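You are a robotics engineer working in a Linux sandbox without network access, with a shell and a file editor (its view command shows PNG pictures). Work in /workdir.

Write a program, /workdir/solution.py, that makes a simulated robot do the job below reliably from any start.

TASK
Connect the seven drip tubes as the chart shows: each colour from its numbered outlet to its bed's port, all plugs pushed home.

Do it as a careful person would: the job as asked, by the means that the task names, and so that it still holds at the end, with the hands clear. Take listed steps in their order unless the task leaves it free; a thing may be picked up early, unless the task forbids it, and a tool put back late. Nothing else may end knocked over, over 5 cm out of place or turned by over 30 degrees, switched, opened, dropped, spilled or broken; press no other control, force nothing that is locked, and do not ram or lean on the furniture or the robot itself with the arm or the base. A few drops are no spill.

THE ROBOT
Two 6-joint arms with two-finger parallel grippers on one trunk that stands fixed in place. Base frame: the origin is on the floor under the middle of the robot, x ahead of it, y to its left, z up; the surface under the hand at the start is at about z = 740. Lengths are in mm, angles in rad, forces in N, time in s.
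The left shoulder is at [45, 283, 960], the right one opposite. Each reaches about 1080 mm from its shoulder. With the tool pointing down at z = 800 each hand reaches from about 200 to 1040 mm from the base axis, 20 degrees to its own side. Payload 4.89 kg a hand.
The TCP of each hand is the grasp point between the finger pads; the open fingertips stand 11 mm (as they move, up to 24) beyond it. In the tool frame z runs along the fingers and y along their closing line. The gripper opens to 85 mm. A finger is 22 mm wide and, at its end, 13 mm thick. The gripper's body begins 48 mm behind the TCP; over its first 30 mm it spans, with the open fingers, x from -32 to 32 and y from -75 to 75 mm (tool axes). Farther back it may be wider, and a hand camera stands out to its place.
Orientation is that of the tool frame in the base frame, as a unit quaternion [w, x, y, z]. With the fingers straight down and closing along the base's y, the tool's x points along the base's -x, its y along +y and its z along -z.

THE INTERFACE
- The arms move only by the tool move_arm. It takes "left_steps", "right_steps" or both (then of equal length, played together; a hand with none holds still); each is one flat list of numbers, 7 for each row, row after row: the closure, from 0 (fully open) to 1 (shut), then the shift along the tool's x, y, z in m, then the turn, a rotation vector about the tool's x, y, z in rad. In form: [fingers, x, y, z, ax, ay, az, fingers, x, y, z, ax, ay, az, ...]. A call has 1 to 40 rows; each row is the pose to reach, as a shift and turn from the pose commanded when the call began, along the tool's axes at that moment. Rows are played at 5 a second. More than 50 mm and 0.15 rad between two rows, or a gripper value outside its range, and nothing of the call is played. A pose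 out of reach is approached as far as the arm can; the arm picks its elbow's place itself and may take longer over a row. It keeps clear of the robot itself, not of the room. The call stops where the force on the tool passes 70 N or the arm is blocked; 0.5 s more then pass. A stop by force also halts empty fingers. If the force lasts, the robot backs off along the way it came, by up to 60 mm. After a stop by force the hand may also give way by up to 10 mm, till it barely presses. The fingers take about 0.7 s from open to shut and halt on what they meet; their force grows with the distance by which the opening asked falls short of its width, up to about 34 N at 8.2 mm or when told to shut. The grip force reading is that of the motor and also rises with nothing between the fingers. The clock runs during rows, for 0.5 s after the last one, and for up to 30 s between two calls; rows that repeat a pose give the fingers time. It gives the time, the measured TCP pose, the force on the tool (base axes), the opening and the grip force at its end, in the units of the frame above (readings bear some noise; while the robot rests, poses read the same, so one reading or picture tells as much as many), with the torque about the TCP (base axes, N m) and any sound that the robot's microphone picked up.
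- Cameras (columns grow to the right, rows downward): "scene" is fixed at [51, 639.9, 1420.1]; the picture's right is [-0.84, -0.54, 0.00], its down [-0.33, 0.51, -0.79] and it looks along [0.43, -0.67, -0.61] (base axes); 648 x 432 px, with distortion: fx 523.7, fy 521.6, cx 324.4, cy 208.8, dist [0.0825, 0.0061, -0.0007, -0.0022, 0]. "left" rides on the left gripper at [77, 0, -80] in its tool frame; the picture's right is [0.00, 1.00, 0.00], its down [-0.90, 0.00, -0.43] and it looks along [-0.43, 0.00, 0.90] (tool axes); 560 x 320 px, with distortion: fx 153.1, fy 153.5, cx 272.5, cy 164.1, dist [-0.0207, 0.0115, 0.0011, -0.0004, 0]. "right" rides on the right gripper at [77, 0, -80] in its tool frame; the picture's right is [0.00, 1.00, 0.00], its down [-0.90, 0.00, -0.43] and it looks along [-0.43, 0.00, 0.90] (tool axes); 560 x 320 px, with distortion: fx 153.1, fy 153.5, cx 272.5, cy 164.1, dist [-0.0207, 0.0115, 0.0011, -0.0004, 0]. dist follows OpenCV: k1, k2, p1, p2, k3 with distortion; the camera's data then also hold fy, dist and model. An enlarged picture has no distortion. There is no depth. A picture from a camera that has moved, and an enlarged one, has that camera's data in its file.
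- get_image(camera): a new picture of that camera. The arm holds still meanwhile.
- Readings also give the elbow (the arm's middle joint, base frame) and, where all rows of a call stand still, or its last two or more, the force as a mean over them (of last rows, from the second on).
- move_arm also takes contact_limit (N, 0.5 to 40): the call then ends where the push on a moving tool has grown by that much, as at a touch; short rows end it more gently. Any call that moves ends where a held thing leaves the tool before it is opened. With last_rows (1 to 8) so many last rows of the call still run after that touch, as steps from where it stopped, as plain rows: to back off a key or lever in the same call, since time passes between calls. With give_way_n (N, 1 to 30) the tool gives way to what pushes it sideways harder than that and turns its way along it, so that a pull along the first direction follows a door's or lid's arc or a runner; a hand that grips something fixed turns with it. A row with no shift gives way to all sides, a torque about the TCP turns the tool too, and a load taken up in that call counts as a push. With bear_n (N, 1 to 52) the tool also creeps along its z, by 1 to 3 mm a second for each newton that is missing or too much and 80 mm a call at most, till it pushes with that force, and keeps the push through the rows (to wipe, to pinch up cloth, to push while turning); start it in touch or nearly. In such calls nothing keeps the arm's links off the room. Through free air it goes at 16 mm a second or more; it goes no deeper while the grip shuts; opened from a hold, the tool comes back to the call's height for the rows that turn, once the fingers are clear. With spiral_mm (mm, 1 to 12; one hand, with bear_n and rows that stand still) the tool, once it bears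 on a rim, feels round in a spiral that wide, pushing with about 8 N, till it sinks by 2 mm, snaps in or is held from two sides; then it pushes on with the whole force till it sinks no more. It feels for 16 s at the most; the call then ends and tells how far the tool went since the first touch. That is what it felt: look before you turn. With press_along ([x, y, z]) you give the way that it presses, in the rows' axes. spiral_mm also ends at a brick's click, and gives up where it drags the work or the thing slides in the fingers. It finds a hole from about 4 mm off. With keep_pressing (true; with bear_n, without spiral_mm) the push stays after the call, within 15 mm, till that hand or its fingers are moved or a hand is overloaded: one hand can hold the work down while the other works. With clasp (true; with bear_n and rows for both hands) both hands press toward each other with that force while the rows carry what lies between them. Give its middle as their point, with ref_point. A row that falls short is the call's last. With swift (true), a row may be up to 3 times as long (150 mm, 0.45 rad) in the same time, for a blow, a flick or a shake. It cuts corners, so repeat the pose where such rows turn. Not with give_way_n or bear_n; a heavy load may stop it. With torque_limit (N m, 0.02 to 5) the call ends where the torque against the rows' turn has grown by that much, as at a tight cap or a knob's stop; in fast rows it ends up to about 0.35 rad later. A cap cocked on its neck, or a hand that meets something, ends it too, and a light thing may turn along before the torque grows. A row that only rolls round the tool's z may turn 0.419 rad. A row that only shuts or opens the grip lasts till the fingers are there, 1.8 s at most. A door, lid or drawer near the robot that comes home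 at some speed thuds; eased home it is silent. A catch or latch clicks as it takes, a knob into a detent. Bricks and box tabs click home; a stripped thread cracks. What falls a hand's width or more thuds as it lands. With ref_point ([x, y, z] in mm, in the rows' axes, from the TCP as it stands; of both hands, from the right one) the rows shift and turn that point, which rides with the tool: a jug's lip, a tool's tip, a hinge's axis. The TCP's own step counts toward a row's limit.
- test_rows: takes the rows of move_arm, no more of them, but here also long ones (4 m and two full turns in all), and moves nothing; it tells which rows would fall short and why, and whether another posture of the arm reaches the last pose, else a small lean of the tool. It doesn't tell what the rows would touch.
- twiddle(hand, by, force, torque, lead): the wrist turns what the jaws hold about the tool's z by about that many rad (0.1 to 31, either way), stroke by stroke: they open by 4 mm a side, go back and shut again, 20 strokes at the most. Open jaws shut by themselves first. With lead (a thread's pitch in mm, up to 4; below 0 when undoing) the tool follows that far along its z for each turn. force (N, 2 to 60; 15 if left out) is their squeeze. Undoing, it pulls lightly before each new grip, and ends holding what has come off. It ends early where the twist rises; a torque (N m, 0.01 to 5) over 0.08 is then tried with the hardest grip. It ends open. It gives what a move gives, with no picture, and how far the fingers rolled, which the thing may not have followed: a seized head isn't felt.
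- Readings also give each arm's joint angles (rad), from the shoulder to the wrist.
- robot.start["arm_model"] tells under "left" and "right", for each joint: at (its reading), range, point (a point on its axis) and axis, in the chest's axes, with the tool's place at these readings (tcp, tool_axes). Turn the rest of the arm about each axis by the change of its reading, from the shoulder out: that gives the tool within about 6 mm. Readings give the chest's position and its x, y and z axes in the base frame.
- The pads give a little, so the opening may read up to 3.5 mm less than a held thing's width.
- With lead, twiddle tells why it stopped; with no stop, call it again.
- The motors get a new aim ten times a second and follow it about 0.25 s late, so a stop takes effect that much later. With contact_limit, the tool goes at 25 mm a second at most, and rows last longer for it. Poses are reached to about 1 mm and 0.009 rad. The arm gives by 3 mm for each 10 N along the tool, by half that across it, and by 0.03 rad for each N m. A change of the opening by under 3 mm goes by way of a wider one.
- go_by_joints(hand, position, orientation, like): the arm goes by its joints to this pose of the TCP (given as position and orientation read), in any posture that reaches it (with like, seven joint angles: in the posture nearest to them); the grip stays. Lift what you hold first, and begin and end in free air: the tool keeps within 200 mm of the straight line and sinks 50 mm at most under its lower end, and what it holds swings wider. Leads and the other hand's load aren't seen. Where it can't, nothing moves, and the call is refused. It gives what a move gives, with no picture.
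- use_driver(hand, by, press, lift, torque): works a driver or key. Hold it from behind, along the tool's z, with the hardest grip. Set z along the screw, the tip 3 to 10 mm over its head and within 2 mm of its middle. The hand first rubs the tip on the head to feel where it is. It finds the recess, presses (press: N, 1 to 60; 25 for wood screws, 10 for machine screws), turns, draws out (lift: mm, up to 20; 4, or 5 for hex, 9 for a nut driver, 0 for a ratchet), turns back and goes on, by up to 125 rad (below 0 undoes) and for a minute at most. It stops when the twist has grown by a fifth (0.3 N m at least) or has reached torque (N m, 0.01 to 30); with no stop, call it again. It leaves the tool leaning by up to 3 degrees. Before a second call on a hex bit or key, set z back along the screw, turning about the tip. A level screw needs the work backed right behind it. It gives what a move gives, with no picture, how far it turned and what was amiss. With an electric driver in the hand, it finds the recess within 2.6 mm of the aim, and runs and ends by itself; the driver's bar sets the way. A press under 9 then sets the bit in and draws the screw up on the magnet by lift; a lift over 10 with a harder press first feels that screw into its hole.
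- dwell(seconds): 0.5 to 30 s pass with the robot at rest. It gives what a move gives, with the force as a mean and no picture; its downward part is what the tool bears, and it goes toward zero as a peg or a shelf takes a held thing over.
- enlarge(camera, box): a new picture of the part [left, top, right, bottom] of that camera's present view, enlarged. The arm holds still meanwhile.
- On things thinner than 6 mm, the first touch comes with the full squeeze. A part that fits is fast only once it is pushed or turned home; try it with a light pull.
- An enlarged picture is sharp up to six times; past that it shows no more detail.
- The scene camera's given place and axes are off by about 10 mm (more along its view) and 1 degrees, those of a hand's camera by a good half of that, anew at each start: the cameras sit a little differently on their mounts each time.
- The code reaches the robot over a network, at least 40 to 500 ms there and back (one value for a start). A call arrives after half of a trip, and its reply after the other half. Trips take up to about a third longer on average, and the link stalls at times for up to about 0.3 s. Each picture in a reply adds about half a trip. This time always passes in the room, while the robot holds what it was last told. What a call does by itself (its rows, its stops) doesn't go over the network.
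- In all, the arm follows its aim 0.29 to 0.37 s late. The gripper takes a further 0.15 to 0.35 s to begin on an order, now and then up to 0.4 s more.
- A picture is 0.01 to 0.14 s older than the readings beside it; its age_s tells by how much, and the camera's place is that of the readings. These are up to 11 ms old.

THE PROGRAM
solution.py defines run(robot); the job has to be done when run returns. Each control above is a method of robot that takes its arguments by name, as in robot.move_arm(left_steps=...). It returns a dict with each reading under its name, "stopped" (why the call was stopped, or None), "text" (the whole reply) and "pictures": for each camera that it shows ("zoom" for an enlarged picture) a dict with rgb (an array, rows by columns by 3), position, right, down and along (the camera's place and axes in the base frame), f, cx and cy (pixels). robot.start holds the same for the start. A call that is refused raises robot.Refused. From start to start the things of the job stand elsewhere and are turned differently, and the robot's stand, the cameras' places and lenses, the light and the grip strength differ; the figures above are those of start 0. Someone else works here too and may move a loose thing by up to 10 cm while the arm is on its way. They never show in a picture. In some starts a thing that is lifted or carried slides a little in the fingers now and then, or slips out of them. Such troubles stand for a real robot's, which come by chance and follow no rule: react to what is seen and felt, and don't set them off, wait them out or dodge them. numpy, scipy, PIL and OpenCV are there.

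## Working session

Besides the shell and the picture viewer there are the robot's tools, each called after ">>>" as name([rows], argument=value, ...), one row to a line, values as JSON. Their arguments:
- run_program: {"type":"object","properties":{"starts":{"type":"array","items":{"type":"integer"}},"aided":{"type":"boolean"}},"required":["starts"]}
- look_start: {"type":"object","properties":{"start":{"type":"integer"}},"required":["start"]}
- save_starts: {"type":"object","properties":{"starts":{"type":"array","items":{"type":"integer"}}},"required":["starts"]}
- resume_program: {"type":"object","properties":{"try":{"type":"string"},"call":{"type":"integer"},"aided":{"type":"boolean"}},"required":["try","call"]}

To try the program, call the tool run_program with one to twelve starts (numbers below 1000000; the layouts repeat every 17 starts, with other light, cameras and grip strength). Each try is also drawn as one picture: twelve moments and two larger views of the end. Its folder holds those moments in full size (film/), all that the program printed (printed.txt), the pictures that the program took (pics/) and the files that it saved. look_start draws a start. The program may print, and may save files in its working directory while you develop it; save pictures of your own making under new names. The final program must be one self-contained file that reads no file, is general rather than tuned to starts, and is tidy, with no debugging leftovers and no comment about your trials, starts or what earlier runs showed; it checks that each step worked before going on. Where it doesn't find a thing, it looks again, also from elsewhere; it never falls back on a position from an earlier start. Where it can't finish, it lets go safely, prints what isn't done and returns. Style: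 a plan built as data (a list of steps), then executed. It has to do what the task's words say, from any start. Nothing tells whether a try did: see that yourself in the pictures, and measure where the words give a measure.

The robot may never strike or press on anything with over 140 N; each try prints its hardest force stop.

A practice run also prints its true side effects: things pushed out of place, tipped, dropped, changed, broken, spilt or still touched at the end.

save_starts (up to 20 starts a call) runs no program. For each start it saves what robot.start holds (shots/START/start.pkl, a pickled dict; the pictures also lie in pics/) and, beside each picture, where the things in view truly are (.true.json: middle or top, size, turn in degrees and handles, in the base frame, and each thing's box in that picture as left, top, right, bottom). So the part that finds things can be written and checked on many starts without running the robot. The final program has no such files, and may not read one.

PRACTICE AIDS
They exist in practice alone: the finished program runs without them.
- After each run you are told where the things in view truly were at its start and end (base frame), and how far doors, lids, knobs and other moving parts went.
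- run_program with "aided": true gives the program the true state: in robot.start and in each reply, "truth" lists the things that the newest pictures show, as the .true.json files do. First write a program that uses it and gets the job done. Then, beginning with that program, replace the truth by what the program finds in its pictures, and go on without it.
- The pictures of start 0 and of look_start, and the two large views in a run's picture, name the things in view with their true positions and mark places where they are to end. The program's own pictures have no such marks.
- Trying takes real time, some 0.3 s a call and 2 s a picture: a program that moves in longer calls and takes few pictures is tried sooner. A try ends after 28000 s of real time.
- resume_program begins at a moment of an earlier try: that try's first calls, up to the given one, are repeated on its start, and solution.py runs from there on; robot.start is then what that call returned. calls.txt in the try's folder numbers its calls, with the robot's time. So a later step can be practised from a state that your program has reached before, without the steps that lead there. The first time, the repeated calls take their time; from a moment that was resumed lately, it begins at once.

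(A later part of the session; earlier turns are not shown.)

```bash
cd /workdir && cat src/a_core.py src/b_manifold.py src/dev.py
```

```text
import itertools
from dataclasses import dataclass

import cv2
import numpy as np
from scipy import ndimage
from scipy.optimize import least_squares, minimize
from scipy.spatial.transform import Rotation

# ---------------------------------------------------------------- the job
# The chart: tube colour -> (outlet, bed).
CHART = {
    "red": ("1", "ROSES"), "blue": ("2", "FERNS"), "yellow": ("3", "HEDGE"),
    "green": ("4", "HERBS"), "orange": ("5", "LAWN"), "purple": ("6", "TREE"),
    "white": ("7", "POTS"),
}
# The manifold: each port's place along it (mm to the left of outlet 4).
PORTS = {
    "FERNS": 305, "ROSES": 265, "HEDGE": 225, "HERBS": 185,
    "1": 120, "2": 80, "3": 40, "4": 0, "5": -40, "6": -80, "7": -120,
    "LAWN": -185, "POTS": -225, "TREE": -265,
}
PORT_HEIGHT = 50.0          # bore axes above the bench
BENCH_DEPTH = 340.0         # from the ports to the bench's near edge
BORE_R, RING_R = 4.7, 10.0
TUBE_R, TUBE_LENGTH = 3.0, 330.0
PLUG_R, PIN_R, PIN_LENGTH = 7.5, 3.15, 14.0

# ---------------------------------------------------------------- the robot
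HANDS = ("left", "right")
SIDE = {"left": 1, "right": -1}
OTHER = {"left": "right", "right": "left"}
FINGERTIP = 24.0            # tips of nearly shut fingers beyond the TCP
LENS_F, LENS_CENTRE, LENS_SIZE = 153.3, np.array([272.5, 164.1]), np.array([560, 320])
X, Y, Z = np.eye(3)


class Trouble(Exception):
    """A step did not work out."""


def unit(v):
    return v / np.linalg.norm(v, axis=-1, keepdims=True)


def turn(axis, degrees):
    return Rotation.from_rotvec(np.radians(degrees) * np.asarray(axis, float)).as_matrix()


def rotvec(R):
    return Rotation.from_matrix(R).as_rotvec()


def spin(v):
    return Rotation.from_rotvec(v).as_matrix()


def frame(x, z):
    """The rotation with this x axis and its z axis as near to z as can be."""
    y = unit(np.cross(z, x))
    return np.column_stack([unit(x), y, np.cross(unit(x), y)])


def tool(yaw=0.0, pitch=0.0, roll=0.0):
    """Fingers down and closing along y, then pitched forward, rolled and yawed (degrees)."""
    return turn(Z, yaw) @ turn(X, roll) @ turn(Y, 180 - pitch)


def closure(opening):
    return float(np.interp(-opening, [-85, -51.4, -34.3, -25.3, -12.8, 0], [0, .4, .6, .7, .84, 1]))


@dataclass
class Pose:
    p: np.ndarray
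    R: np.ndarray

    def __matmul__(self, other):
        return Pose(self.p + self.R @ other.p, self.R @ other.R)

    def inv(self):
        return Pose(-self.R.T @ self.p, self.R.T)

    def at(self, points):
        return np.asarray(points, float) @ self.R.T + self.p

    def local(self, points):
        return (np.asarray(points, float) - self.p) @ self.R

    def shifted(self, d):
        return Pose(self.p + d, self.R)

    def toward(self, other, t):
        return Pose(self.p + t * (other.p - self.p), self.R @ spin(t * rotvec(self.R.T @ other.R)))


CAMERA = Pose(np.array([77.0, 0, -80]), turn(Y, -25.5) @ turn(Z, 90))


def balanced(rgb):
    """The picture as floats, with the cast of its greys taken out."""
    image = rgb.astype(np.float32) + 2
    pixels = image[::4, ::4].reshape(-1, 3)
    pixels = pixels[(pixels.min(1) > 40) & (pixels.max(1) < 250) & (pixels.max(1) < 1.45 * pixels.min(1))]
    if len(pixels) > 100:
        image /= np.median(pixels / pixels.mean(1, keepdims=True), axis=0)
    return image


def lookup(image, pixels):
    """The image's values at these (column, row) places."""
    flat = pixels.reshape(-1, 2).astype(np.float32)
    rows = np.concatenate([flat, np.zeros((1024 - len(flat) % 1024, 2), np.float32)]).reshape(-1, 1024, 2)
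    out = cv2.remap(image, rows, None, cv2.INTER_LINEAR, borderMode=cv2.BORDER_REPLICATE)
    return out.reshape(-1, *image.shape[2:])[:len(flat)].reshape(pixels.shape[:-1] + image.shape[2:])


class View:
    """An enlarged picture of a hand camera, with the camera's place."""

    def __init__(self, hand, picture, mount):
        self.hand, self.rgb, self.f = hand, picture["rgb"], picture["f"]
        self.image = balanced(self.rgb)
        self.centre = np.array([picture["cx"], picture["cy"]])
        axes = np.column_stack([picture[k] for k in ("right", "down", "along")])
        self.nominal = Pose(np.array(picture["position"], float), Rotation.from_matrix(axes).as_matrix())
        self.tool = self.nominal @ CAMERA.inv()
        self.set_mount(mount)

    def set_mount(self, mount):
        self.camera = self.nominal @ Pose(mount[:3], spin(mount[3:]))

    def project(self, points):
        q = self.camera.local(points)
        return q[..., :2] / np.maximum(q[..., 2:], 1e-3) * self.f + self.centre

    def rays(self, pixels):
        q = (np.asarray(pixels, float) - self.centre) / self.f
        return unit(np.concatenate([q, np.ones_like(q[..., :1])], -1) @ self.camera.R.T)

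    def sees(self, points, margin=1):
        u = self.project(points)
        return ((u >= margin) & (u <= np.array(self.rgb.shape[1::-1]) - 1 - margin)).all(-1)

    def sample(self, image, points):
        """The image's values where these points of the room appear."""
        return lookup(image, self.project(points))


class Arms:
    """Moves in the base frame, readings and pictures."""

    def __init__(self, robot):
        self.robot = robot
        self.grip = {h: 1.0 if robot.start[h + "_finger_force"] > 10 else closure(robot.start[h + "_opening"])
                     for h in HANDS}
        self.mount = {h: np.zeros(6) for h in HANDS}
        self.pose, self.heard = {}, ""
        self.read(robot.start)

    def read(self, reply):
        self.reply = reply
        self.heard += "".join(line for line in reply["text"].splitlines() if "heard" in line)
        for h in HANDS:
            R = Rotation.from_quat(np.roll(reply[h + "_orientation"], -1)).as_matrix()
            self.pose[h] = Pose(np.array(reply[h + "_position"], float), R)

    def opening(self, hand):
        return self.reply[hand + "_opening"]

    def force(self, hand):
        return np.array(self.reply[hand + "_ft_force"])

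    def rows(self, hand, origin, poses):
        steps = [origin.inv() @ pose for pose in poses]
        return [float(v) for s in steps for v in (self.grip[hand], *(s.p / 1000), *rotvec(s.R))]

    def path(self, ways, step, eased):
        """Rows through each hand's way points, the hands keeping pace with each other."""
        out = {h: [] for h in ways}
        here = {h: self.pose[h] for h in ways}
        for goals in zip(*ways.values()):
            legs = [here[h].inv() @ goal for h, goal in zip(ways, goals)]
            n = max(max(np.linalg.norm(leg.p) / step, np.linalg.norm(rotvec(leg.R)) / min(.14, step / 200))
                    for leg in legs)
            shares = np.linspace(0, 1, int(n * (1.6 if eased else 1)) + 2)[1:]
            for h, goal in zip(ways, goals):
                out[h] += [here[h].toward(goal, np.sin(t * np.pi / 2) ** 2 if eased else t) for t in shares]
                here[h] = goal
        return out

    def move(self, ways, step=45.0, settle=0, eased=False, **options):
        """Move along {hand: pose or list of poses}; returns why it stopped early, or None."""
        ways = {h: w if isinstance(w, list) else [w] for h, w in ways.items()}
        path = {h: rows + rows[-1:] * settle for h, rows in self.path(ways, step, eased).items()}
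        origin = dict(self.pose)
        for i in range(0, len(path[next(iter(path))]), 40):
            steps = {h + "_steps": self.rows(h, origin[h], path[h][i:i + 40]) for h in path}
            self.read(self.robot.move_arm(**steps, **options))
            if self.reply["stopped"]:
                return self.reply["stopped"]
            origin = {h: path[h][i:i + 40][-1] for h in path}
        return None

    def fingers(self, hand, opening):
        self.grip[hand] = closure(opening)
        self.move({hand: self.pose[hand]}, settle=1)

    def wait(self, seconds):
        self.read(self.robot.dwell(seconds=seconds))

    def look(self, hand, point, zoom):
        """An enlarged picture round this point of the room."""
        q = (self.pose[hand] @ CAMERA).local(point)
        half = LENS_SIZE / 2 / zoom
        middle = np.clip(q[:2] / max(q[2], 1) * LENS_F + LENS_CENTRE, half, LENS_SIZE - half)
        box = [int(round(v)) for v in (*(middle - half), *(middle + half))]
        view = View(hand, self.robot.enlarge(camera=hand, box=box)["pictures"]["zoom"], self.mount[hand])
        self.pose[hand] = view.tool
        return view


# ---------------------------------------------------------------- seeing the manifold
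def yellowness(image):
    r, g, b = np.moveaxis(image, -1, 0)
    return (np.minimum(r, 1.25 * g) + g) / 2 - b


def port_places():
    return np.array([[0, y, 0] for y in PORTS.values()], float)


def disc(radius, size, pitch):
    r = np.hypot(*(np.indices((2 * size + 1,) * 2) - size)) * pitch
    return np.clip((radius - r) / pitch + .5, 0, 1).astype(np.float32)


def ring_kernel(pitch, surround):
    """Weights that compare a port's brass ring with its bore, and with the block round it."""
    size = int((17 if surround else 8) / pitch)
    bore = disc(BORE_R, size, pitch)
    ring = disc(RING_R - 1 if surround else BORE_R + 2, size, pitch) - bore
    rest = bore + disc(17, size, pitch) - disc(13, size, pitch) if surround else bore - disc(BORE_R - 2, size, pitch)
    return ring / ring.sum() - rest / rest.sum()


def face_grid(manifold, ys, zs):
    y, z = np.meshgrid(ys, zs)
    return manifold.at(np.stack([np.zeros_like(y), y, z], -1))


def find_manifold(views, bench):
    """Sweep the row of ports through the room; returns its pose and how many ports it explains."""
    pitch, kernel = 2.5, ring_kernel(2.5, True)
    ys, zs = np.arange(-600, 650, pitch), np.arange(-30, 31, pitch)
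    brass = [np.clip(yellowness(v.image) / (v.image.mean(2) + 30), 0, .6) for v in views]
    offsets = np.round(port_places()[:, 1] / pitch).astype(int)
    best = (0.0, None)
    for x, yaw in itertools.product(np.arange(400, 1000, 10.0), np.arange(-9, 10, 3.0)):
        plane = Pose(np.array([x, 0, bench + PORT_HEIGHT]), turn(Z, yaw))
        grid = face_grid(plane, ys, zs)
        rings = 0
        for view, image in zip(views, brass):
            response = cv2.filter2D(view.sample(image, grid) * view.sees(grid).astype(np.float32), -1, kernel)
            rings = rings + np.clip(cv2.dilate(response, np.ones((3, 3))) / .2, 0, 1)
        score = sum(np.roll(rings, -k, axis=1) for k in offsets)
        i, j = np.unravel_index(score.argmax(), score.shape)
        if score[i, j] > best[0]:
            best = (score[i, j], Pose(grid[i, j], plane.R))
    return best[1], best[0]


def find_bore(view, manifold, y, reach):
    """The pixel of the bore that is expected within reach (mm) of this place on the manifold, or None."""
    pitch = .25
    span = np.arange(-reach - 8, reach + 8 + pitch / 2, pitch)
    grid = face_grid(manifold, y + span, span)
    if not view.sees(manifold.at([[0, y + a, b] for a in (-9, 9) for b in (-9, 9)])).all():
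        return None
    patch = view.sample(view.image, grid)
    brass, kernel = yellowness(patch), ring_kernel(pitch, False)
    response = cv2.matchTemplate(brass, kernel, cv2.TM_CCORR)
    i, j = np.unravel_index(response.argmax(), response.shape)
    if not (0 < i < len(response) - 1 and 0 < j < len(response) - 1):
        return None
    shift = [(a - c) / (2 * (a - 2 * b + c)) for a, b, c in (response[i, j - 1:j + 2], response[i - 1:i + 2, j])]
    centre = np.array([0, y - reach + (j + shift[0]) * pitch, -reach + (i + shift[1]) * pitch])
    angle = np.linspace(0, 2 * np.pi, 16, endpoint=False)
    circle = np.stack([0 * angle, np.cos(angle), np.sin(angle)], -1)
    inner, outer = yellowness(view.sample(view.image, manifold.at(centre + np.array([3.5 * circle, 6.2 * circle]))))
    step = outer - inner
    if np.median(step) < 12 or step.min() < .35 * np.median(step):
        return None
    return view.project(manifold.at(centre))


def calibrate(views, guess):
    """Fit the manifold's pose and both camera mounts to the bores seen.

    Returns the pose, the mounts, and for each hand the number of pictures that agree with them.
    """
    spread = np.array([4, 4, 4, .01, .01, .01])

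    def unpack(v):
        mounts = {h: v[4 + 6 * i:10 + 6 * i] * spread for i, h in enumerate(HANDS)}
        for view in views:
            view.set_mount(mounts[view.hand])
        return Pose(guess.p + v[:3], turn(Z, v[3]) @ guess.R), mounts

    def misses(v):
        pose = unpack(v)[0]
        return [view.project(pose.at(np.outer(list(bores), Y))) - list(bores.values()) for view, bores in seen]

    def residuals(v):
        """A shift common to one picture's bores counts once: it comes from that picture's pose reading."""
        return np.concatenate([v[4:]] + [np.r_[m.mean(0) / .4, (m - m.mean(0)).ravel() / .2] for m in misses(v)])

    v = np.zeros(16)
    for reach, scale in ((16, 10.0), (6, 3.0), (2, 1.5)):
        pose = unpack(v)[0]
        seen = [(view, {y: find_bore(view, pose, y, reach) for y in PORTS.values()}) for view in views]
        seen = [(view, {y: b for y, b in bores.items() if b is not None}) for view, bores in seen]
        seen = [(view, bores) for view, bores in seen if len(bores) >= 2]
        v = least_squares(residuals, v, loss="soft_l1", f_scale=scale).x
    agree = [view.hand for (view, _), m in zip(seen, misses(v)) if np.median(np.linalg.norm(m, axis=1)) < 1]
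    return *unpack(v), {h: agree.count(h) for h in HANDS}

# ---- development aids
import pickle, builtins, time, traceback, functools
_out=open('out.txt','w')
np.set_printoptions(suppress=True,precision=1,linewidth=200)
def log(*a): builtins.print(*a,file=_out,flush=True)
CUR=dict(step='',job=None,calls=0,views=0)
def keep(tag,**k):
    with open('log%02d.pkl'%(CUR['views']//50),'ab') as f: pickle.dump(dict(tag=tag,step=CUR['step'],call=CUR['calls'],colour=CUR['job'].colour if CUR['job'] else None,**k),f)
def vd(v): return dict(hand=v.hand,rgb=v.rgb,f=v.f,centre=v.centre,p=v.nominal.p,R=v.nominal.R,cp=v.camera.p,cR=v.camera.R)
def ypr(R): return Rotation.from_matrix(R@tool().T).as_euler('ZXY',degrees=True)[[0,2,1]]*[1,-1,1]
def loc(p):
    j=CUR['job']; return p if j is None or j.manifold is None else j.manifold.local(p)
def wrap(cls,name,after,before=None):
    f=getattr(cls,name)
    @functools.wraps(f)
    def g(self,*a,**k):
        if before: before(self,*a,**k)
        r=f(self,*a,**k)
        if after: after(self,r,*a,**k)
        return r
    setattr(cls,name,g)
def _read(A,r,reply):
    CUR['calls']+=1
    CUR['heard']=CUR.get('heard','')+''.join(l for l in reply['text'].splitlines() if 'heard' in l)
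wrap(Arms,'read',_read)
def _move(A,r,ways,**k):
    l=A.reply
    for h,w in ways.items():
        w=w[-1] if isinstance(w,list) else w
        log(f"  #{CUR['calls']-1} t={l['clock']} {h[0]}",loc(A.pose[h].p),'err',A.pose[h].p-w.p,round(np.degrees(np.linalg.norm(rotvec(A.pose[h].R.T@w.R))),1),'F',l[h+'_ft_force'],'op',l[h+'_opening'],(r or '')[:140],CUR.pop('heard',''))
    CUR['goal']={**CUR.get('goal',{}),**{h:(w[-1] if isinstance(w,list) else w) for h,w in ways.items()}}
wrap(Arms,'move',_move)
def _look(A,v,hand,point,zoom):
    CUR['calls']+=1;CUR['views']+=1;v.n=CUR['views']
    g=CUR.get('goal',{}).get(hand)
    if g is not None and zoom>5: log(f"  view {v.n} {hand[0]} err",np.array2string(v.tool.p-g.p,precision=2),np.array2string(np.degrees(rotvec(v.tool.R@g.R.T)),precision=2))
    keep('view',n=v.n,v=vd(v),point=np.array(point),truth=A.reply.get('truth'))
wrap(Arms,'look',_look)
def _search(F,r,points):
    o=[x for x in r if np.linalg.norm(x[0]-20*x[1]-r[0][0]+20*r[0][1])>5]
    log('  search',F.views[0].n,loc(r[0][0]),np.round(r[0][1]*100),round(float(r[0][2]),2),'next',[round(float(x[2]),2) for x in o[:2]])
    keep('search',views=[v.n for v in F.views],r=r,lo=points.min(0),hi=points.max(0))
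wrap(PlugFit,'search',_search)
def _pinch(j,r): log('  pinch',r[0],r[1],r[2],'views to',CUR['views'])
wrap(Job,'choose_pinch',_pinch)
wrap(BenchMap,'recentre',lambda B,r,*a:log('  recentre',r[0]-a[1],r[1]*100))
def _held(F,r,fingers,expected):
    H=r[0].inv()@fingers
    log('  inhand',F.views[0].n,np.array2string(H.p-Job.HOLD.p,precision=2),ypr(H.R)[1].round(1),round(float(r[1]),2));keep('inhand',hand=OTHER[F.views[0].hand],p=H.inv().p,R=H.inv().R,views=[CUR['views']-1,CUR['views']])
wrap(PlugFit,'held',_held)
def _begin(name):
    def b(j,*a):
        CUR['job']=j;CUR['step']=name;log(f"== {name} {a} {j.colour} call {CUR['calls']-1} cpu {time.process_time():.0f}")
        keep('state',state={k:((v.p,v.R) if isinstance(v,Pose) else v) for k,v in vars(j).items() if k!='arms'},mount=j.arms.mount,grip=dict(j.arms.grip))
    return b
for _n in ('locate_manifold','pick_up_tube','take_plug','plug_in','unplug','check_plugs','recover','put_down'):
    if hasattr(Job,_n): wrap(Job,_n,None,_begin(_n))
def _bp(B,r,colour,legs,*a): log('   option',colour,len(legs),'cov',B.covered(colour,legs),'cost',round(r[2].min(),1),r[0][r[2].argmin()])
wrap(BenchMap,'pinches',_bp)
_ti=Trouble.__init__
def _t(self,*a): log('!! TROUBLE',*a);_ti(self,*a)
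Trouble.__init__=_t
```

```bash
cd /workdir && cat src/c_bench.py src/d_plug.py
```

```text
# ---------------------------------------------------------------- seeing the tubes on the bench
# colour: its hue, the spread of that, and its least saturation
HUES = {"red": (358, 11, .33), "orange": (25, 8, .33), "yellow": (52, 8, .33), "green": (128, 25, .25),
        "blue": (220, 12, .37), "purple": (275, 20, .25), "brass": (38, 6, .3), "pin": (38, 12, .24)}


def ramp(x, low, high):
    return np.clip((x - low) / (high - low), 0, 1)


def likeness(view, colour):
    """For each pixel, from 0 to 1: how much it looks like this colour."""
    hue, saturation, value = cv2.split(cv2.cvtColor(view.image, cv2.COLOR_RGB2HSV))
    hue -= 6 * ramp(np.float32(view.rgb[..., 0]), 242, 253)     # overexposed red drifts towards yellow
    if colour == "white":
        return ramp(saturation, .3, .18) * ramp(value, 50, 80)
    middle, width, least = HUES[colour]
    off = np.abs((hue - middle + 180) % 360 - 180)
    return ramp(off, width + 4, width) * ramp(saturation, least - .06, least + .06) * ramp(value, 15, 30)


def across(d):
    return np.stack([-d[..., 1], d[..., 0]], -1)


def heading(angle):
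    return np.stack([np.cos(angle), np.sin(angle)], -1)


def peaks(points, scores, apart, most):
    """The indices of the best points that lie at least this far apart."""
    order, chosen = np.argsort(-scores)[:20000], []
    while len(order) and len(chosen) < most:
        chosen.append(order[0])
        order = order[np.linalg.norm(points[order] - points[order[0]], axis=1) > apart]
    return chosen


def fenced(points, colours):
    """From 0 to 1: how far these points lie under or inside the loops of these tubes, once they are connected."""
    inside = np.zeros(len(points))
    for colour in colours:
        a, b = (PORTS[port] for port in CHART[colour])
        radius = np.hypot(points[:, 0] / 185, (points[:, 1] - (a + b) / 2) / (abs(a - b) / 2 + 45))
        inside = np.maximum(inside, ramp(radius, 1.05, .85))
    return inside


class BenchMap:
    """The bench from above, one cell to the mm, in the manifold's x and y."""
    CORNER, SHAPE, STEP = np.array([-380, -400]), (400, 860), 5.0

    def __init__(self, views, manifold):
        x, y = np.indices(self.SHAPE) + self.CORNER[:, None, None]
        cells = manifold.at(np.stack([x, y, 0 * x + TUBE_R + 1 - PORT_HEIGHT], -1))
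        self.maps, total = dict.fromkeys([*CHART, "brass", "thing"], 0.0), 1e-9
        for view in views:
            u = view.project(cells)
            weight = ramp(np.minimum(u, np.array(view.rgb.shape[1::-1]) - 1 - u).min(-1), 0, 300) ** 8
            weight = (weight * 1e12).astype(np.float32)
            for name, layer in self.layers(view).items():
                self.maps[name] = self.maps[name] + weight * view.sample(layer, cells)
            total = total + weight
        self.maps = {name: np.float32(layer / total) for name, layer in self.maps.items()}
        self.maps["white"][(x < -BENCH_DEPTH) | (x > -15)] = 0          # the paving and the labels are white too
        self.manifold = manifold

    @staticmethod
    def layers(view):
        layers = {colour: likeness(view, colour) for colour in [*CHART, "brass"]}
        grey = view.image.mean(2)
        around = cv2.medianBlur(np.clip(grey, 0, 255).astype(np.uint8), 41) + 1.0
        sunlit = np.percentile(grey, 75)
        lit = np.maximum(cv2.dilate(cv2.medianBlur(np.clip(grey, 0, 255).astype(np.uint8), 61), np.ones((61, 61))), .97 * sunlit)
        unlike_bench = np.maximum(ramp(grey / lit, .86, .76), ramp(grey / lit, 1.01, 1.07))
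        layers["white"] = (layers["white"] * ramp(grey / around, 1.03, 1.13) * unlike_bench).astype(np.float32)
        vivid = ramp(1 - view.image.min(2) / view.image.max(2), .35, .5)
        white = layers["white"] * ramp(grey / around, 1.08, 1.18)
        layers["thing"] = np.max([vivid, white, ramp(grey / sunlit, .2, .12)], axis=0).astype(np.float32)
        return layers

    def value(self, name, points):
        return lookup(self.maps[name], (points - self.CORNER)[..., ::-1])

    def mean(self, name, points, directions, along, aside):
        """The layer's mean over a pattern of offsets, laid at each point in its direction."""
        sideways = across(directions)
        places = np.array([points + a * directions + b * sideways for a in along for b in aside])
        return self.value(name, places).mean(0)

    def plugness(self, colour, rears, directions):
        """How much it looks as if a plug began at these points and pointed this way."""
        body = self.mean(colour, rears, directions, (7, 13, 19, 25), (-5, 0, 5))
        beside = self.mean(colour, rears, directions, (-6, 8, 22, 36), (-11, 11))
        neck = self.mean(colour, rears, directions, (-9, -5, 34, 39), (-6, 6))
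        pin = self.mean("brass", rears, directions, (32, 35, 38), (-1, 1))
        tail = self.mean(colour, rears, directions, (-8, -14, -20), (-1, 1))
        ahead = self.mean(colour, rears, directions, (47, 53), (-1, 1))
        return (body - beside - neck) * (.5 + .2 * pin + .3 * (tail - ahead))

    def tubeness(self, colour, points, directions):
        core = self.mean(colour, points, directions, (-1, 1), (-1.5, 0, 1.5))
        return core - .7 * self.mean(colour, points, directions, (0,), (-5.5, 5.5))

    def starts(self, colour, measure, width):
        """The likeliest places, at least this wide, to follow a tube from: points, headings and scores."""
        solid = cv2.blur(self.maps[colour], (width, width))[::2, ::2]
        middles = np.argwhere(solid > .7) * 2.0 + self.CORNER
        middles = middles[::len(middles) // 1500 + 1]
        angles = np.tile(np.radians(np.arange(0, 360, 10.0)), len(middles))
        rears = np.repeat(middles, 36, axis=0) - 16 * heading(angles)
        scores = measure(colour, rears, heading(angles))
        best = peaks(rears + 16 * heading(angles), scores, 14, 5)
        return [(rears[k], angles[k], scores[k]) for k in best if scores[k] > .2]

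    def follow(self, colour, rear, angle):
        """Follow a tube for half its length, keeping the best ways at each step: score and line."""
        bends = np.radians(np.arange(-20, 21, 4.0))
        lines, angles, scores = rear[None, None], np.array([angle + np.pi]), np.zeros(1)
        for _ in range(int(TUBE_LENGTH / 2 / self.STEP)):
            parent = np.repeat(np.arange(len(scores)), len(bends))
            bend = np.tile(bends, len(scores))
            angles = angles[parent] + bend
            tips = lines[parent, -1] + self.STEP * heading(angles)
            scores = scores[parent] + self.tubeness(colour, tips, heading(angles)) - 4 * bend ** 2
            order = np.argsort(-scores)
            states = np.round(np.c_[tips / 1.5, angles / .1])[order] @ [1e6, 1e3, 1]
            kept = order[np.sort(np.unique(states, return_index=True)[1])[:100]]
            lines = np.concatenate([lines[parent[kept]], tips[kept, None]], 1)
            retraced = (np.linalg.norm(lines[:, :-8] - lines[:, -1:], axis=2) < 4).any(1)
            angles, scores = angles[kept], scores[kept] - retraced
        return scores.max() / lines.shape[1], lines[scores.argmax()]

    def legs(self, colour):
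        """The middle lines of this colour's two half tubes, each from its plug on; with both plugs hidden, any stretch."""
        for measure, width, least, most in ((self.plugness, 9, .85, 2), (self.tubeness, 3, 1.4, 1)):
            traced = [(*self.follow(colour, rear, angle), start) for rear, angle, start in self.starts(colour, measure, width)]
            traced.sort(key=lambda leg: -leg[0] - leg[2])
            lines = [line for score, line, start in traced if score > .35 and score + start > least]
            if lines:
                return lines[:most]
        return []

    def covered(self, colour, legs):
        """About how many mm of this tube and its plugs lie under other tubes."""
        lines = [np.vstack([line[0] + 25 * unit(line[0] - line[1]), line]) for line in legs]
        points = np.vstack([np.linspace(a, b, int(np.linalg.norm(b - a) + .5), endpoint=False)
                            for line in lines for a, b in zip(line, line[1:])])
        others = np.max([self.value(other, points) for other in CHART if other != colour], axis=0)
        return np.sum(others - self.value(colour, points) > .6) + 20 * (2 - len(legs))

    def crowding(self, points, directions):
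        """From 0 to 1: how much lies where fingers astride these points would come down."""
        return np.max([self.mean("thing", points, directions, (a - 2, a, a + 2), (side * (b - 1), side * (b + 1)))
                       for a in range(-11, 12, 4) for b in range(8, 24, 3) for side in (-1, 1)], axis=0)

    def pinches(self, colour, legs, best_reach, shunned):
        """The places to pinch this tube: their points, their directions toward the nearer plug, and their costs."""
        points = np.vstack([line[4:-2] for line in legs])
        directions = unit(np.vstack([line[2:-4] - line[6:] for line in legs]))
        reach = np.concatenate([np.arange(4, len(line) - 2) * self.STEP for line in legs])
        seen = self.mean(colour, points, directions, range(-12, 13, 3), (0,))
        x, y = points.T
        costs = (np.abs(reach - best_reach) / 50 + 4 * self.crowding(points, directions) + 6 * (1 - seen)
                 + 20 * ramp(x, -90, -45) + 20 * ramp(-x, BENCH_DEPTH - 20, BENCH_DEPTH + 10)
                 + 20 * ramp(y, 325, 395) + 20 * ramp(-y, 265, 335)             # other things stand on either side
                 + 4 * ramp(self.manifold.p[0] + x, 290, 240) + 20 * ramp(-directions[:, 0], .55, .8))
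        for place in shunned:
            costs += 3 * ramp(np.linalg.norm(points - place, axis=1), 25, 10)
        return points, directions, costs

    def recentre(self, colour, point, direction):
        """The point and direction of this colour's tube close to the expected ones."""
        along, aside, swing = np.mgrid[-8:9:4, -14:14.1:.5, -24:25:4].reshape(3, -1)
        points = point + np.outer(along, direction) + np.outer(aside, across(direction))
        directions = heading(np.arctan2(direction[1], direction[0]) + np.radians(swing))
        seen = np.mean([self.tubeness(colour, points + a * directions, directions) for a in range(-12, 13, 4)], axis=0)
        centred = self.mean(colour, points, directions, range(-12, 13, 4), (-2.5, 2.5))
        k = np.argmax(seen + .3 * centred - .3 * self.crowding(points, directions) - (aside / 40) ** 2 - (along / 50) ** 2)
        if seen[k] < .4:
            raise Trouble(f"the {colour} tube is no longer where it was seen")
        return points[k], directions[k]


# ---------------------------------------------------------------- seeing a plug
def downward_directions(n):
    """Evenly spread directions within 60 degrees of straight down."""
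    z, angle = (np.arange(n) + .5) / 2 / n - 1, np.arange(n) * np.pi * (3 - 5 ** .5)
    return np.c_[np.sqrt(1 - z * z)[:, None] * heading(angle), z]


class PlugFit:
    """Fits a plug's outline to pictures. A plug is given by its shoulder, where the pin begins, and its axis."""
    # points of the outline: place along the axis, radius, angle from the side round the forward rim
    OUTLINE = np.array([(x, PLUG_R, 0) for x in (-21, -16, -12, -8, -5, -2)]
                       + [(-.3, PLUG_R - .5, .6), (-.3, PLUG_R - .5, .95), (-34, TUBE_R, 0), (-39, TUBE_R, 0)]
                       + [(x, PIN_R, 0) for x in (2, 4.5, 7, 9.5, 12)]
                       + [(PIN_LENGTH - .2, PIN_R - .4, angle) for angle in (.8, 1.3)])
    ON_PIN = OUTLINE[:, 0] > 0

    def __init__(self, views, colour):
        self.views, self.layers = views, []
        self.random = np.random.default_rng(0)
        for view in views:
            logs = np.log(cv2.GaussianBlur(view.image, (0, 0), .7) + 15)
            shades = logs - .6 * logs.mean(2, keepdims=True)
            self.layers.append(np.dstack([shades, likeness(view, colour), likeness(view, "pin")]).astype(np.float32))

    def outline(self, view, shoulders, axes, margin):
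        """The outline's points for this view, widened by the margin: [plug, side, point, xyz]."""
        x, radius, angle = self.OUTLINE.T
        sight = unit(shoulders - view.camera.p)
        aside = unit(np.cross(axes, sight))
        slant = (axes * sight).sum(-1, keepdims=True)
        hidden = np.clip(PLUG_R * slant / np.sqrt(1.001 - slant ** 2), 0, PIN_LENGTH - 1)
        x = np.where(self.ON_PIN, hidden + x * (1 - hidden / PIN_LENGTH), x)
        forward = (radius * np.abs(slant) + margin) * np.sin(angle)
        middle = shoulders[:, None] + x[..., None] * axes[:, None] + forward[..., None] * np.cross(sight, aside)[:, None]
        width = ((radius + margin) * np.cos(angle))[:, None] * aside[:, None]
        return np.stack([middle + width, middle - width], 1)

    def matches(self, shoulders, axes, margin):
        """From 0 to 1, how well each outline point lies on an edge of the right colour: [view, plug, point]."""
        out = []
        for view, layers in zip(self.views, self.layers):
            inner, outer = (view.sample(layers, self.outline(view, shoulders, axes, m)) for m in (-margin, margin))
            contrast = np.linalg.norm(inner[..., :3] - outer[..., :3], axis=-1)
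            brass = inner[..., 4].max(1, keepdims=True)         # one side of the pin may bear a highlight
            colour = np.where(self.ON_PIN, brass, inner[..., 3])
            out.append((colour * contrast / (contrast + .2)).mean(1) * view.sees(shoulders)[:, None])
        return np.array(out)

    def parts(self, shoulders, axes, margin):
        """How well the body and the pin match: [part, view, plug]."""
        matches = self.matches(shoulders, axes, margin)
        return np.array([matches[..., ~self.ON_PIN].mean(2), matches[..., self.ON_PIN].mean(2)])

    def refine(self, shoulder, axis, prior=lambda shoulders, axes: 0, reach=3.0):
        """The best fit near this one, and its score."""
        mean, spread = np.r_[shoulder, 20 * axis], np.eye(6) * reach ** 2
        pixel = max(view.camera.local(shoulder)[2] / view.f for view in self.views)
        for margin in np.geomspace(2, 1.3 * pixel, 16):
            tried = self.random.multivariate_normal(mean, spread + np.eye(6) * (.12 * margin) ** 2, 500)
            shoulders, axes = tried[:, :3], unit(tried[:, 3:])
            scores = self.matches(shoulders, axes, margin).mean((0, 2)) + prior(shoulders, axes)
            best = np.c_[shoulders, 20 * axes][np.argsort(-scores)[:40]]
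            mean, spread = best.mean(0), 1.3 * np.cov(best.T)
        shoulder, axis = mean[:3], unit(mean[3:])
        return shoulder, axis, self.matches(shoulder[None], axis[None], 1).mean()

    def search(self, points):
        """The likeliest plugs with their pin at one of these points, each with its poorest match in any view."""
        pinness = 1
        for view, layers in zip(self.views, self.layers):
            scale = view.f / view.camera.local(points.mean(0))[2]
            body, pin, broad = (cv2.GaussianBlur(layers[..., k], (0, 0), mm * scale) for k, mm in ((3, 3), (4, 1.5), (4, 8)))
            beside = cv2.dilate(body, np.ones((int(30 * scale),) * 2))
            pinness = pinness * view.sample(np.maximum(pin - .7 * broad, 0) * beside, points) * view.sees(points)
        pins = points[peaks(points, pinness, 3.5, 200)]
        axes = np.tile(downward_directions(100), (len(pins), 1))
        shoulders = np.repeat(pins, 100, axis=0) - 8 * axes
        scores = self.parts(shoulders, axes, 2.2).prod((0, 1))
        found = [self.refine(shoulders[k], axes[k]) for k in peaks(shoulders - 20 * axes, scores, 8, 8)]
        found = [(shoulder, axis, self.parts(shoulder[None], axis[None], 1).min()) for shoulder, axis, _ in found]
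        return sorted(found, key=lambda plug: -plug[2])

    def held(self, fingers, expected):
        """The pose of the plug that lies between these fingers about as expected, and how well its pin fits."""
        def between_pads(shoulders, axes):
            return -.1 * (fingers.local(shoulders)[:, 1] ** 2 + (20 * axes @ fingers.R[:, 1]) ** 2)

        x, z, pitch = np.mgrid[-12:12.1:1.5, -12:12.1:1.5, -30:31:6].reshape(3, -1)
        shoulders = expected.at(np.c_[x, 0 * x, z])
        axes = np.insert(heading(np.radians(pitch)), 1, 0, axis=1) @ expected.R.T
        scores = self.matches(shoulders, axes, 1.2).mean((0, 2))
        fits = [self.refine(shoulders[k], axes[k], between_pads, 1.0) for k in peaks(shoulders, scores, 2, 3)]
        shoulder, axis, _ = max(fits, key=lambda fit: fit[2])
        axis = unit(axis - (axis @ fingers.R[:, 1]) * fingers.R[:, 1])
        pin = self.parts(shoulder[None], axis[None], .6)[1].min()
        return Pose(fingers.at(fingers.local(shoulder) * [1, 0, 1]), frame(axis, -fingers.R[:, 2])), pin
```

```bash
cd /workdir && head -c 29000 src/e_job.py
```

```text
# ---------------------------------------------------------------- doing the job
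def holding(pitch):
    """The tool's pose in the frame of a plug that it holds, leaning forward by this much."""
    R = tool(0, pitch)
    return Pose(-18 * X - 15 * R[:, 2], R)


def bearing(azimuth, elevation):
    return turn(Z, azimuth) @ turn(Y, -elevation) @ X


def camera_at(point, R):
    """The tool pose with this orientation that puts the hand's camera at this point."""
    return Pose(point, R @ CAMERA.R) @ CAMERA.inv()


def aimed(point, azimuth, dip, twist, distance):
    """The tool pose from which the hand's camera looks straight at this point."""
    R = tool(azimuth, 64.5 - dip) @ CAMERA.R @ turn(Z, twist)
    return Pose(point - distance * R[:, 2], R) @ CAMERA.inv()


def hand_for(colour, port):
    """Each hand serves the tube's end on its own side."""
    return "left" if PORTS[port] == max(PORTS[p] for p in CHART[colour]) else "right"


class Job:
    HOLD = holding(22)
    PATIENCE = 9                            # setbacks after which a tube is left alone

    def __init__(self, robot):
        self.arms = Arms(robot)
        self.manifold = None
        self.colour = None                  # the tube being worked on
        self.seated = set()                 # ports with their plug home
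        self.setbacks = dict.fromkeys(CHART, 0)
        self.shunned = []                   # places where a pinch has failed

    # ------------------------------------------------------------ state and places
    def holds(self, hand):
        """What the hand holds, going by its opening: "tube", "plug" or None."""
        width = self.arms.opening(hand) if self.arms.grip[hand] == 1 else 0
        return "tube" if 3.5 < width < 7.5 else "plug" if 12.5 < width < 17 else None

    def hand_with(self, thing):
        hands = [h for h in HANDS if self.holds(h) == thing]
        if not hands:
            raise Trouble(f"the {self.colour} {thing} is no longer in the hand")
        return hands[0]

    def ends_seated(self, colour):
        return len(self.seated.intersection(CHART[colour]))

    def open_tubes(self):
        return [colour for colour in CHART if self.ends_seated(colour) < 2 and self.setbacks[colour] < self.PATIENCE]

    def varied(self, colour, choices):
        """Another of the choices after each setback with this tube."""
        return choices[self.setbacks[colour] % len(choices)]

    def place(self, x, y, height, R):
        """A pose given in the manifold's x and y, and by its height above the bench."""
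        return self.manifold @ Pose(np.array([x, y, height - PORT_HEIGHT], float), R)

    def port(self, name, hand):
        """The pose of a plug that is home in this port, rolled so that the hand leans outward."""
        return self.place(0, PORTS[name], PORT_HEIGHT, turn(X, -12 * SIDE[hand]))

    @property
    def middle(self):
        """The y on the manifold where the hands meet."""
        return np.clip(-self.manifold.p[1], -100, 150)

    def height(self, hand):
        return self.manifold.local(self.arms.pose[hand].p)[2] + PORT_HEIGHT

    def rest(self, hand):
        return self.place(-170, self.middle + 330 * SIDE[hand], 360, tool())

    def go(self, ways, **options):
        stopped = self.arms.move(ways, **options)
        if stopped:
            raise Trouble(stopped)
        for hand, way in ways.items():
            miss = self.arms.pose[hand].inv() @ (way[-1] if isinstance(way, list) else way)
            if np.linalg.norm(miss.p) > 15 or np.linalg.norm(rotvec(miss.R)) > .1:
                raise Trouble(f"the {hand} hand fell short of its goal")

    def stow(self, hand):
        """Take a hand to its resting place: up from the bench, or out from under the other hand, first."""
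        pose, way = self.arms.pose[hand], []
        if self.height(hand) < 130:
            way = [pose.shifted((140 - self.height(hand)) * Z)]
        elif pose.R[2, 2] > -.6:
            short = 170 - (self.manifold.local(pose.p)[1] - self.middle) * SIDE[hand]
            way = [pose.shifted(self.manifold.R @ Y * max(short, 0) * SIDE[hand])]
        self.go({hand: way + [self.rest(hand)]})

    # ------------------------------------------------------------ steps
    def locate_manifold(self):
        arms = self.arms
        arms.grip = dict.fromkeys(HANDS, closure(16))
        for back, apart in ((340, 170), (300, 230), (420, 200)):
            self.go({h: Pose(np.array([back, apart * SIDE[h], 1030.0]), tool(0, 35)) for h in HANDS}, settle=1)
            guess, score = find_manifold([arms.look(h, [back + 300, 130 * SIDE[h], 790], 2.5) for h in HANDS], 740)
            if score < 9:
                continue
            aim, views = {"left": guess.at(190 * Y), "right": guess.at(-150 * Y)}, []
            for way in ((0, 25, 0, 240), (-35, 30, -25, 220), (-25, 35, 25, 220), (0, 35, 35, 210),
                        (0, 55, 0, 220), (0, 35, -35, 210), (25, 35, -25, 220), (35, 30, 25, 220)):
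                self.go({h: aimed(aim[h], *way) for h in HANDS}, settle=3)
                views += [arms.look(h, aim[h], 2.6) for h in HANDS]
            manifold, mounts, agreeing = calibrate(views, guess)
            if min(agreeing.values()) >= 5:
                self.manifold, arms.mount = manifold, mounts
                return
        raise Trouble("the manifold was not found")

    def survey(self, shift):
        """Map the bench from above; the shift changes the point of view and the shadows."""
        over = {"left": 235 + shift, "right": -145 + shift}
        self.arms.grip = dict.fromkeys(HANDS, closure(16))
        eyes = {h: self.place(-215, over[h], 450, tool(0, -10)) for h in HANDS}
        self.go({h: camera_at(eyes[h].p, eyes[h].R) for h in HANDS}, settle=2)
        views = [self.arms.look(h, self.manifold.at([x, over[h], -PORT_HEIGHT]), 3.3) for h in HANDS for x in (-90, -320)]
        return BenchMap(views, self.manifold)

    def choose_pinch(self):
        """The loose tube that lies most free and whose loop will least shut in the others, and where to pinch it."""
        loose = [colour for colour in self.open_tubes() if not self.ends_seated(colour)]
        loops = [colour for colour in CHART if self.ends_seated(colour)]

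        def costs(colour, loops):
            points, _, plain = places[colour]
            return plain + 9 * fenced(points, loops)

        def drawback(colour):
            shut_in = sum(costs(other, loops + [colour]).min() - costs(other, loops).min()
                          for other in places if other != colour)
            return (costs(colour, loops).min() + min(bench.covered(colour, legs[colour]), 30) / 4 + .4 * shut_in
                    + 2 * self.setbacks[colour] - max(line[0, 0] for line in legs[colour]) / 150)

        for shift in np.roll([0, 90, -90], -len(self.shunned)):
            bench = self.survey(shift)
            legs = {colour: bench.legs(colour) for colour in loose}
            places = {colour: bench.pinches(colour, legs[colour], self.varied(colour, (100, 150, 60, 125)), self.shunned)
                      for colour in loose if legs[colour]}
            choices = [colour for colour in places if costs(colour, loops).min() < 18]
            if choices:
                colour = min(choices, key=drawback)
                k = costs(colour, loops).argmin()
                return colour, places[colour][0][k], places[colour][1][k]
        raise Trouble("no loose tube was found")

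    def pick_up_tube(self):
        arms = self.arms
        self.colour = None
        self.colour, point, direction = self.choose_pinch()
        hand = "left" if point[1] > self.middle else "right"

        def above(height):
            return self.place(*point, FINGERTIP + height, tool(np.degrees(np.arctan2(direction[1], direction[0]))))

        self.shunned.append(point)
        self.go({hand: above(75), OTHER[hand]: self.rest(OTHER[hand])}, settle=2)
        close_up = BenchMap([arms.look(hand, above(-FINGERTIP).at(15 * X), 2.2)], self.manifold)
        point, direction = close_up.recentre(self.colour, point, direction)
        self.go({hand: above(60)})
        arms.move({hand: above(10)}, step=5, contact_limit=5)
        if self.height(hand) < FINGERTIP + 14:
            arms.move({hand: above(-1)}, step=2, contact_limit=4)
            arms.fingers(hand, 0)
        if self.holds(hand) != "tube":
            raise Trouble(f"the fingers missed the {self.colour} tube")
        x = point[0] if point[0] > -170 else np.clip(point[0], -250, -200)      # within a loop: straight up
        if arms.move({hand: [above(80), self.place(x, point[1], 300, above(0).R)]}, step=5, contact_limit=8):
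            if self.holds(hand):
                arms.move({hand: above(30)}, step=5, contact_limit=8)
                arms.fingers(hand, 20)
            raise Trouble(f"the {self.colour} tube did not come up")
        self.shunned.clear()

    def put_down(self, hand):
        """Lay what the hand holds along the bench, behind the loops, and let go."""
        self.stow(OTHER[hand])
        across_bench = tool(-60 * SIDE[hand])
        y = self.middle / 2 + 50 * SIDE[hand]
        self.go({hand: self.place(-240, y, 300, across_bench)}, step=20)
        self.arms.move({hand: self.place(-240, y, 60, across_bench)}, step=5, contact_limit=8)
        self.arms.fingers(hand, 30)

    def grasp_for(self, hand, shoulder, axis):
        """The pose to grasp a dangling plug from the side, or None if the bench or the other hand is in the way."""
        grasp = Pose(shoulder, frame(axis, self.manifold.R @ bearing(70 * SIDE[hand], 0))) @ self.HOLD
        lowest = min(self.manifold.local(grasp.at([[0, 0, 0], [0, 0, -400]]))[:, 2]) + PORT_HEIGHT
        gap = self.arms.pose[OTHER[hand]].p - shoulder
        return grasp if lowest > 145 and grasp.R[2, 2] < .3 and gap[2] > 70 and np.linalg.norm(gap) > 135 else None

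    def find_dangling(self, hand):
        """Look from three sides for a plug that hangs under the other hand; returns the pose to grasp it.

        A faint plug counts once it has been found in the same place from two sets of viewpoints.
        """
        side, earlier = SIDE[hand], []
        for height, distance, dip in ((235, 240, 22), (270, 270, 14), (250, 290, 30), (205, 260, 20)):
            if not self.holds(OTHER[hand]):
                raise Trouble(f"the {self.colour} tube has slipped out")
            target, views = self.place(-195, self.middle, height, np.eye(3)), []
            for azimuth, rise, yaw in ((112, 0, 85), (90, 12, 78), (68, 0, 68)):
                eye = target.at(distance * bearing(side * azimuth, dip + rise))
                self.go({hand: camera_at(eye, target.R @ tool(side * yaw, -72))}, settle=2)
                views.append(self.arms.look(hand, target.p, 2.5))
            box = target.at(np.mgrid[-126:121:3, -165:100:3, -95:96:3].reshape(3, -1).T * [1, side, 1])
            plugs = [plug for plug in PlugFit(views, self.colour).search(box) if plug[2] > .22]
            choices = []
            for shoulder, axis, score in plugs:
                grasp = self.grasp_for(hand, shoulder, axis)
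                again = any(np.linalg.norm(shoulder - s) < 3.5 and axis @ a > .97 for s, a, _ in earlier)
                if grasp and (score > .38 or again):
                    choices.append((target.local(shoulder) @ [1, -side / 2, 1] - 300 * score, grasp))
            if choices:
                return min(choices, key=lambda choice: choice[0])[1]
            earlier += plugs
        raise Trouble(f"no {self.colour} plug was seen dangling")

    def side_by_side(self, height=260):
        """Bring the hands, a plug in each, next to each other; the lower one first comes out from under the other."""
        lower = min(HANDS, key=self.height)
        pose = self.arms.pose[lower]
        short = 50 - (self.manifold.local(pose.p)[1] - self.middle) * SIDE[lower]
        if short > 0:
            self.go({lower: pose.shifted(self.manifold.R @ Y * short * SIDE[lower])}, step=30)
        self.go({h: self.place(-180, self.middle + 100 * SIDE[h], height, tool(0, 22)) for h in HANDS})

    def take_plug(self):
        """One hand lets the tube dangle; the other takes the plug that hangs lowest."""
        arms = self.arms
        pinched = "tube" in map(self.holds, HANDS)
        giver = self.hand_with("tube" if pinched else "plug")
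        taker = OTHER[giver]
        side = SIDE[taker]
        swing = self.varied(self.colour, (0, -45, 45))
        if pinched:
            shown = self.place(-215, self.middle, 440, tool((swing - 20) * side))
        else:
            shown = self.place(-180, self.middle - 70 * side, 450, tool((swing - 35) * side, 22))
        arms.grip[taker] = closure(40)
        self.stow(taker)
        self.go({giver: shown}, step=30, eased=True)
        arms.wait(10 if pinched else 2)                 # the swinging dies down
        grasp = self.find_dangling(taker)
        self.go({taker: grasp.shifted(-60 * grasp.R[:, 2])})
        self.go({taker: grasp}, step=12, settle=1)
        arms.fingers(taker, 0)
        if self.holds(taker) != "plug":
            arms.fingers(taker, 40)
            self.go({taker: grasp.shifted(-80 * grasp.R[:, 2])})
            raise Trouble(f"the fingers missed the {self.colour} plug")
        if pinched:
            arms.fingers(giver, 30)
            self.go({giver: shown.shifted(40 * Z)})
        else:
            self.side_by_side()

    def inspect(self, hand, port):
        """Bring the plug before its port; the other hand's camera tells the tool's pose in the plug's frame."""
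        arms, other = self.arms, OTHER[hand]
        plug = self.place(-75, PORTS[port], 115, turn(Z, -20 * SIDE[hand]))
        for back, height in ((-75, 115), (-60, 160)):
            beside = self.place(back, PORTS[port] - 200 * SIDE[hand], height, turn(Z, 20 * SIDE[hand]))
            self.go({hand: plug @ self.HOLD, other: beside @ self.HOLD}, step=35, settle=3)
            if self.holds(hand) != "plug":
                raise Trouble(f"the {self.colour} plug has slipped out")
            view = arms.look(other, plug.p, 6)
            fingers = arms.look(hand, plug.p, 6).tool
            seen, score = PlugFit([view], self.colour).held(fingers, fingers @ self.HOLD.inv())
            hold = seen.inv() @ fingers
            if score > .5 and 5 < np.degrees(np.arcsin(hold.R[0, 2])) < 40 and hold.at([-11, 0, FINGERTIP])[0] < 5:
                return hold
        if self.holds(other):                           # let it dangle from the other hand, or lay it on the bench
            self.side_by_side(430)
        else:
            down = [self.place(-185, PORTS[port], height, plug.R) @ self.HOLD for height in (115, 35)]
            arms.move({hand: down}, step=5, contact_limit=8)
        arms.fingers(hand, 30)
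        raise Trouble(f"the {self.colour} plug lies badly in the fingers")

    def plug_in(self, end):
        arms = self.arms
        port = CHART[self.colour][end == "bed"]
        hand = hand_for(self.colour, port)
        socket = self.port(port, hand)

        def at(depth, up=0.0, aside=0.0):
            """The tool's pose with the pin's tip this deep in the port."""
            return socket.shifted(self.manifold.R @ [depth - PIN_LENGTH, aside, up]) @ hold

        def depth():
            return socket.local((arms.pose[hand] @ hold.inv()).p)[0] + PIN_LENGTH

        for nudge in ((0, 0), (0, 0), (1, 0), (-1, 0), (0, 1), (0, -1)):
            hold = self.inspect(hand, port)
            self.go({hand: [at(-14, 65), at(-12)]}, step=15)
            self.go({hand: at(-6)}, step=4, settle=2)
            arms.look(hand, socket.p, 6)                # a picture gives the tool's pose most exactly
            arms.heard = ""
            arms.move({hand: [at(-3, *nudge), at(5, *nudge)]}, step=.8, contact_limit=9)
            if depth() > 1.2:
                arms.move({hand: at(PIN_LENGTH + 4, *nudge)}, step=1.5, contact_limit=20)
            if depth() > 6 and self.holds(hand) == "plug":
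                break
            self.go({hand: [at(-14), at(-14, 65)]}, step=15)
        else:
            raise Trouble(f"the {self.colour} plug does not find port {port}")
        for _ in range(2):
            arms.look(hand, socket.p, 6)
            if "snap" in arms.heard and depth() > PIN_LENGTH - 1.5:
                break
            stuck = min(depth(), PIN_LENGTH)            # the fingers may touch the port: grip farther back
            arms.fingers(hand, 22)
            hold = self.HOLD.shifted(-4 * X)
            self.go({hand: at(stuck)}, step=3)
            arms.fingers(hand, 0)
            arms.move({hand: at(PIN_LENGTH + 6)}, step=1.5, contact_limit=22)
        if "snap" not in arms.heard:
            self.go({hand: [at(-14), at(-14, 65)]}, step=5)
            raise Trouble(f"the {self.colour} plug did not snap into port {port}")
        self.seated.add(port)
        arms.fingers(hand, 24)
        self.go({hand: [at(PIN_LENGTH - 3, 25), at(-30, 65)]}, step=15)

    def unplug(self, colour):
        """Pull out a tube's one seated plug, so that its loose end can be let dangle again."""
        self.colour = colour
        port, = self.seated.intersection(CHART[colour])
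        hand = hand_for(colour, port)
        grasp = self.port(port, hand) @ self.HOLD.shifted(-X)
        above = grasp.shifted(self.manifold.R @ [-5, 0, 65])
        self.arms.grip[hand] = closure(26)
        self.park()
        self.go({hand: above})
        self.go({hand: grasp.shifted(20 * Z)}, step=10)
        self.arms.move({hand: grasp}, step=3, contact_limit=8)
        self.arms.fingers(hand, 0)
        if self.holds(hand) == "plug":
            self.go({hand: grasp.shifted(self.manifold.R @ [-30, 0, 0])}, step=3)
            if self.holds(hand) != "plug":
                raise Trouble(f"the {colour} plug did not come out of port {port}")
        self.seated.remove(port)
        self.hand_with("plug")
        clear = [above.shifted(-25 * X), self.place(-180, PORTS[port], 330, tool(0, 22))]
        if self.arms.move({hand: clear}, step=5, contact_limit=8):
            self.arms.fingers(hand, 24)
            raise Trouble(f"the {colour} tube did not come free")

    def check_plugs(self):
        """See that each port taken for done bears a plug of its colour, with none of the pin showing."""
        tops = np.array([[[x, y, PLUG_R - .3] for x in xs for y in (-2, 0, 2)] for xs in ((-4, -3, -2), (-20, -14, -8))])
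        unseen = {port: colour for colour, ports in CHART.items() for port in ports if port in self.seated}
        aims = {"left": self.manifold.at(170 * Y), "right": self.manifold.at(-130 * Y)}
        self.colour, self.arms.grip = None, dict.fromkeys(HANDS, closure(16))
        for dip, distance in ((70, 300), (50, 280), (85, 330)):
            if unseen:
                self.go({h: aimed(aims[h], 0, dip, 0, distance) for h in HANDS}, settle=2)
                for view in [self.arms.look(h, aims[h], 2.8) for h in HANDS]:
                    for port, colour in list(unseen.items()):
                        top = self.manifold.at(tops + PORTS[port] * Y)
                        if view.sees(top).all() and view.sample(likeness(view, colour), top).mean(1).min() > .45:
                            del unseen[port]
        if unseen:
            self.seated -= set(unseen)
            self.colour = next(iter(unseen.values()))
            raise Trouble("no plug is seen home in port " + ", ".join(unseen))

    def park(self):
        for hand in sorted(HANDS, key=self.height):
            self.stow(hand)

    # ------------------------------------------------------------ after a setback
    def note_setback(self):
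        for colour in [self.colour] if self.colour else self.open_tubes():
            self.setbacks[colour] += 1 if self.colour else 3

    def recover(self):
        """Let go of what is of no use in the hands, and bring them to where the plan can go on from."""
        arms = self.arms
        giving_up = self.colour not in self.open_tubes()
        afresh = giving_up or self.setbacks[self.colour] % 3 == 0
        plugged = self.colour and self.ends_seated(self.colour)
        for hand in sorted(HANDS, key=self.height):
            if self.holds(hand) == "plug" and self.height(hand) < 100:          # out of the port, and over the loops
                back = arms.pose[hand].shifted(self.manifold.R @ [-25, 0, 0])
                arms.move({hand: [back, back.shifted(65 * Z)]}, step=15)
        for hand in sorted(HANDS, key=self.height):
            held, partner = self.holds(hand), self.holds(OTHER[hand])
            if held and afresh and not plugged and not partner:
                self.put_down(hand)
            elif giving_up or not held or (held == "tube" and (plugged or partner)):
                arms.fingers(hand, max(24, arms.opening(hand)))
                self.stow(hand)
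        if all(map(self.holds, HANDS)):
            self.side_by_side()


# ---------------------------------------------------------------- the plan
TUBE_STEPS = [("pick_up_tube",), ("take_plug",), ("take_plug",), ("plug_in", "bed"), ("plug_in", "outlet")]
MOST_SETBACKS = 40


def build_plan(job):
    """The steps that remain, given what is plugged in and what the hands hold."""
    plan = []
    held = [job.holds(hand) for hand in HANDS]
    for colour in sorted(job.open_tubes(), key=lambda colour: (colour != job.colour, not job.ends_seated(colour))):
        if colour == job.colour and any(held):
            plan += TUBE_STEPS[1 + held.count("plug") + 2 * job.ends_seated(colour):]
        elif job.ends_seated(colour):
            plan += [("unplug", colour), *TUBE_STEPS[2:]]
        else:
            plan += TUBE_STEPS
    return plan + [("check_plugs",), ("park",)]


def execute(job, plan):
    """Carry out the steps in turn; returns whether all of them worked."""
    for name, *arguments in plan:
        try:
            getattr(job, name)(*arguments)
        except (Trouble, job.arms.robot.Refused) as error:
            print(f"{name}: {error}")
            return False
    return True


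def run(robot):
    job = Job(robot)
    if execute(job, [("locate_manifold",)]):
        for _ in range(MOST_SETBACKS):
            if execute(job, build_plan(job)):
                break
            job.note_setback()
            execute(job, [("recover",)])
        else:
            job.colour = None
            execute(job, [("recover",)])
    for colour, (outlet, bed) in CHART.items():
        if job.ends_seated(colour) < 2:
            print(f"Not done: the {colour} tube from outlet {outlet} to {bed}.")
```

```bash
cd /workdir && tail -c +29001 src/e_job.py
```

```text
(no output)
```

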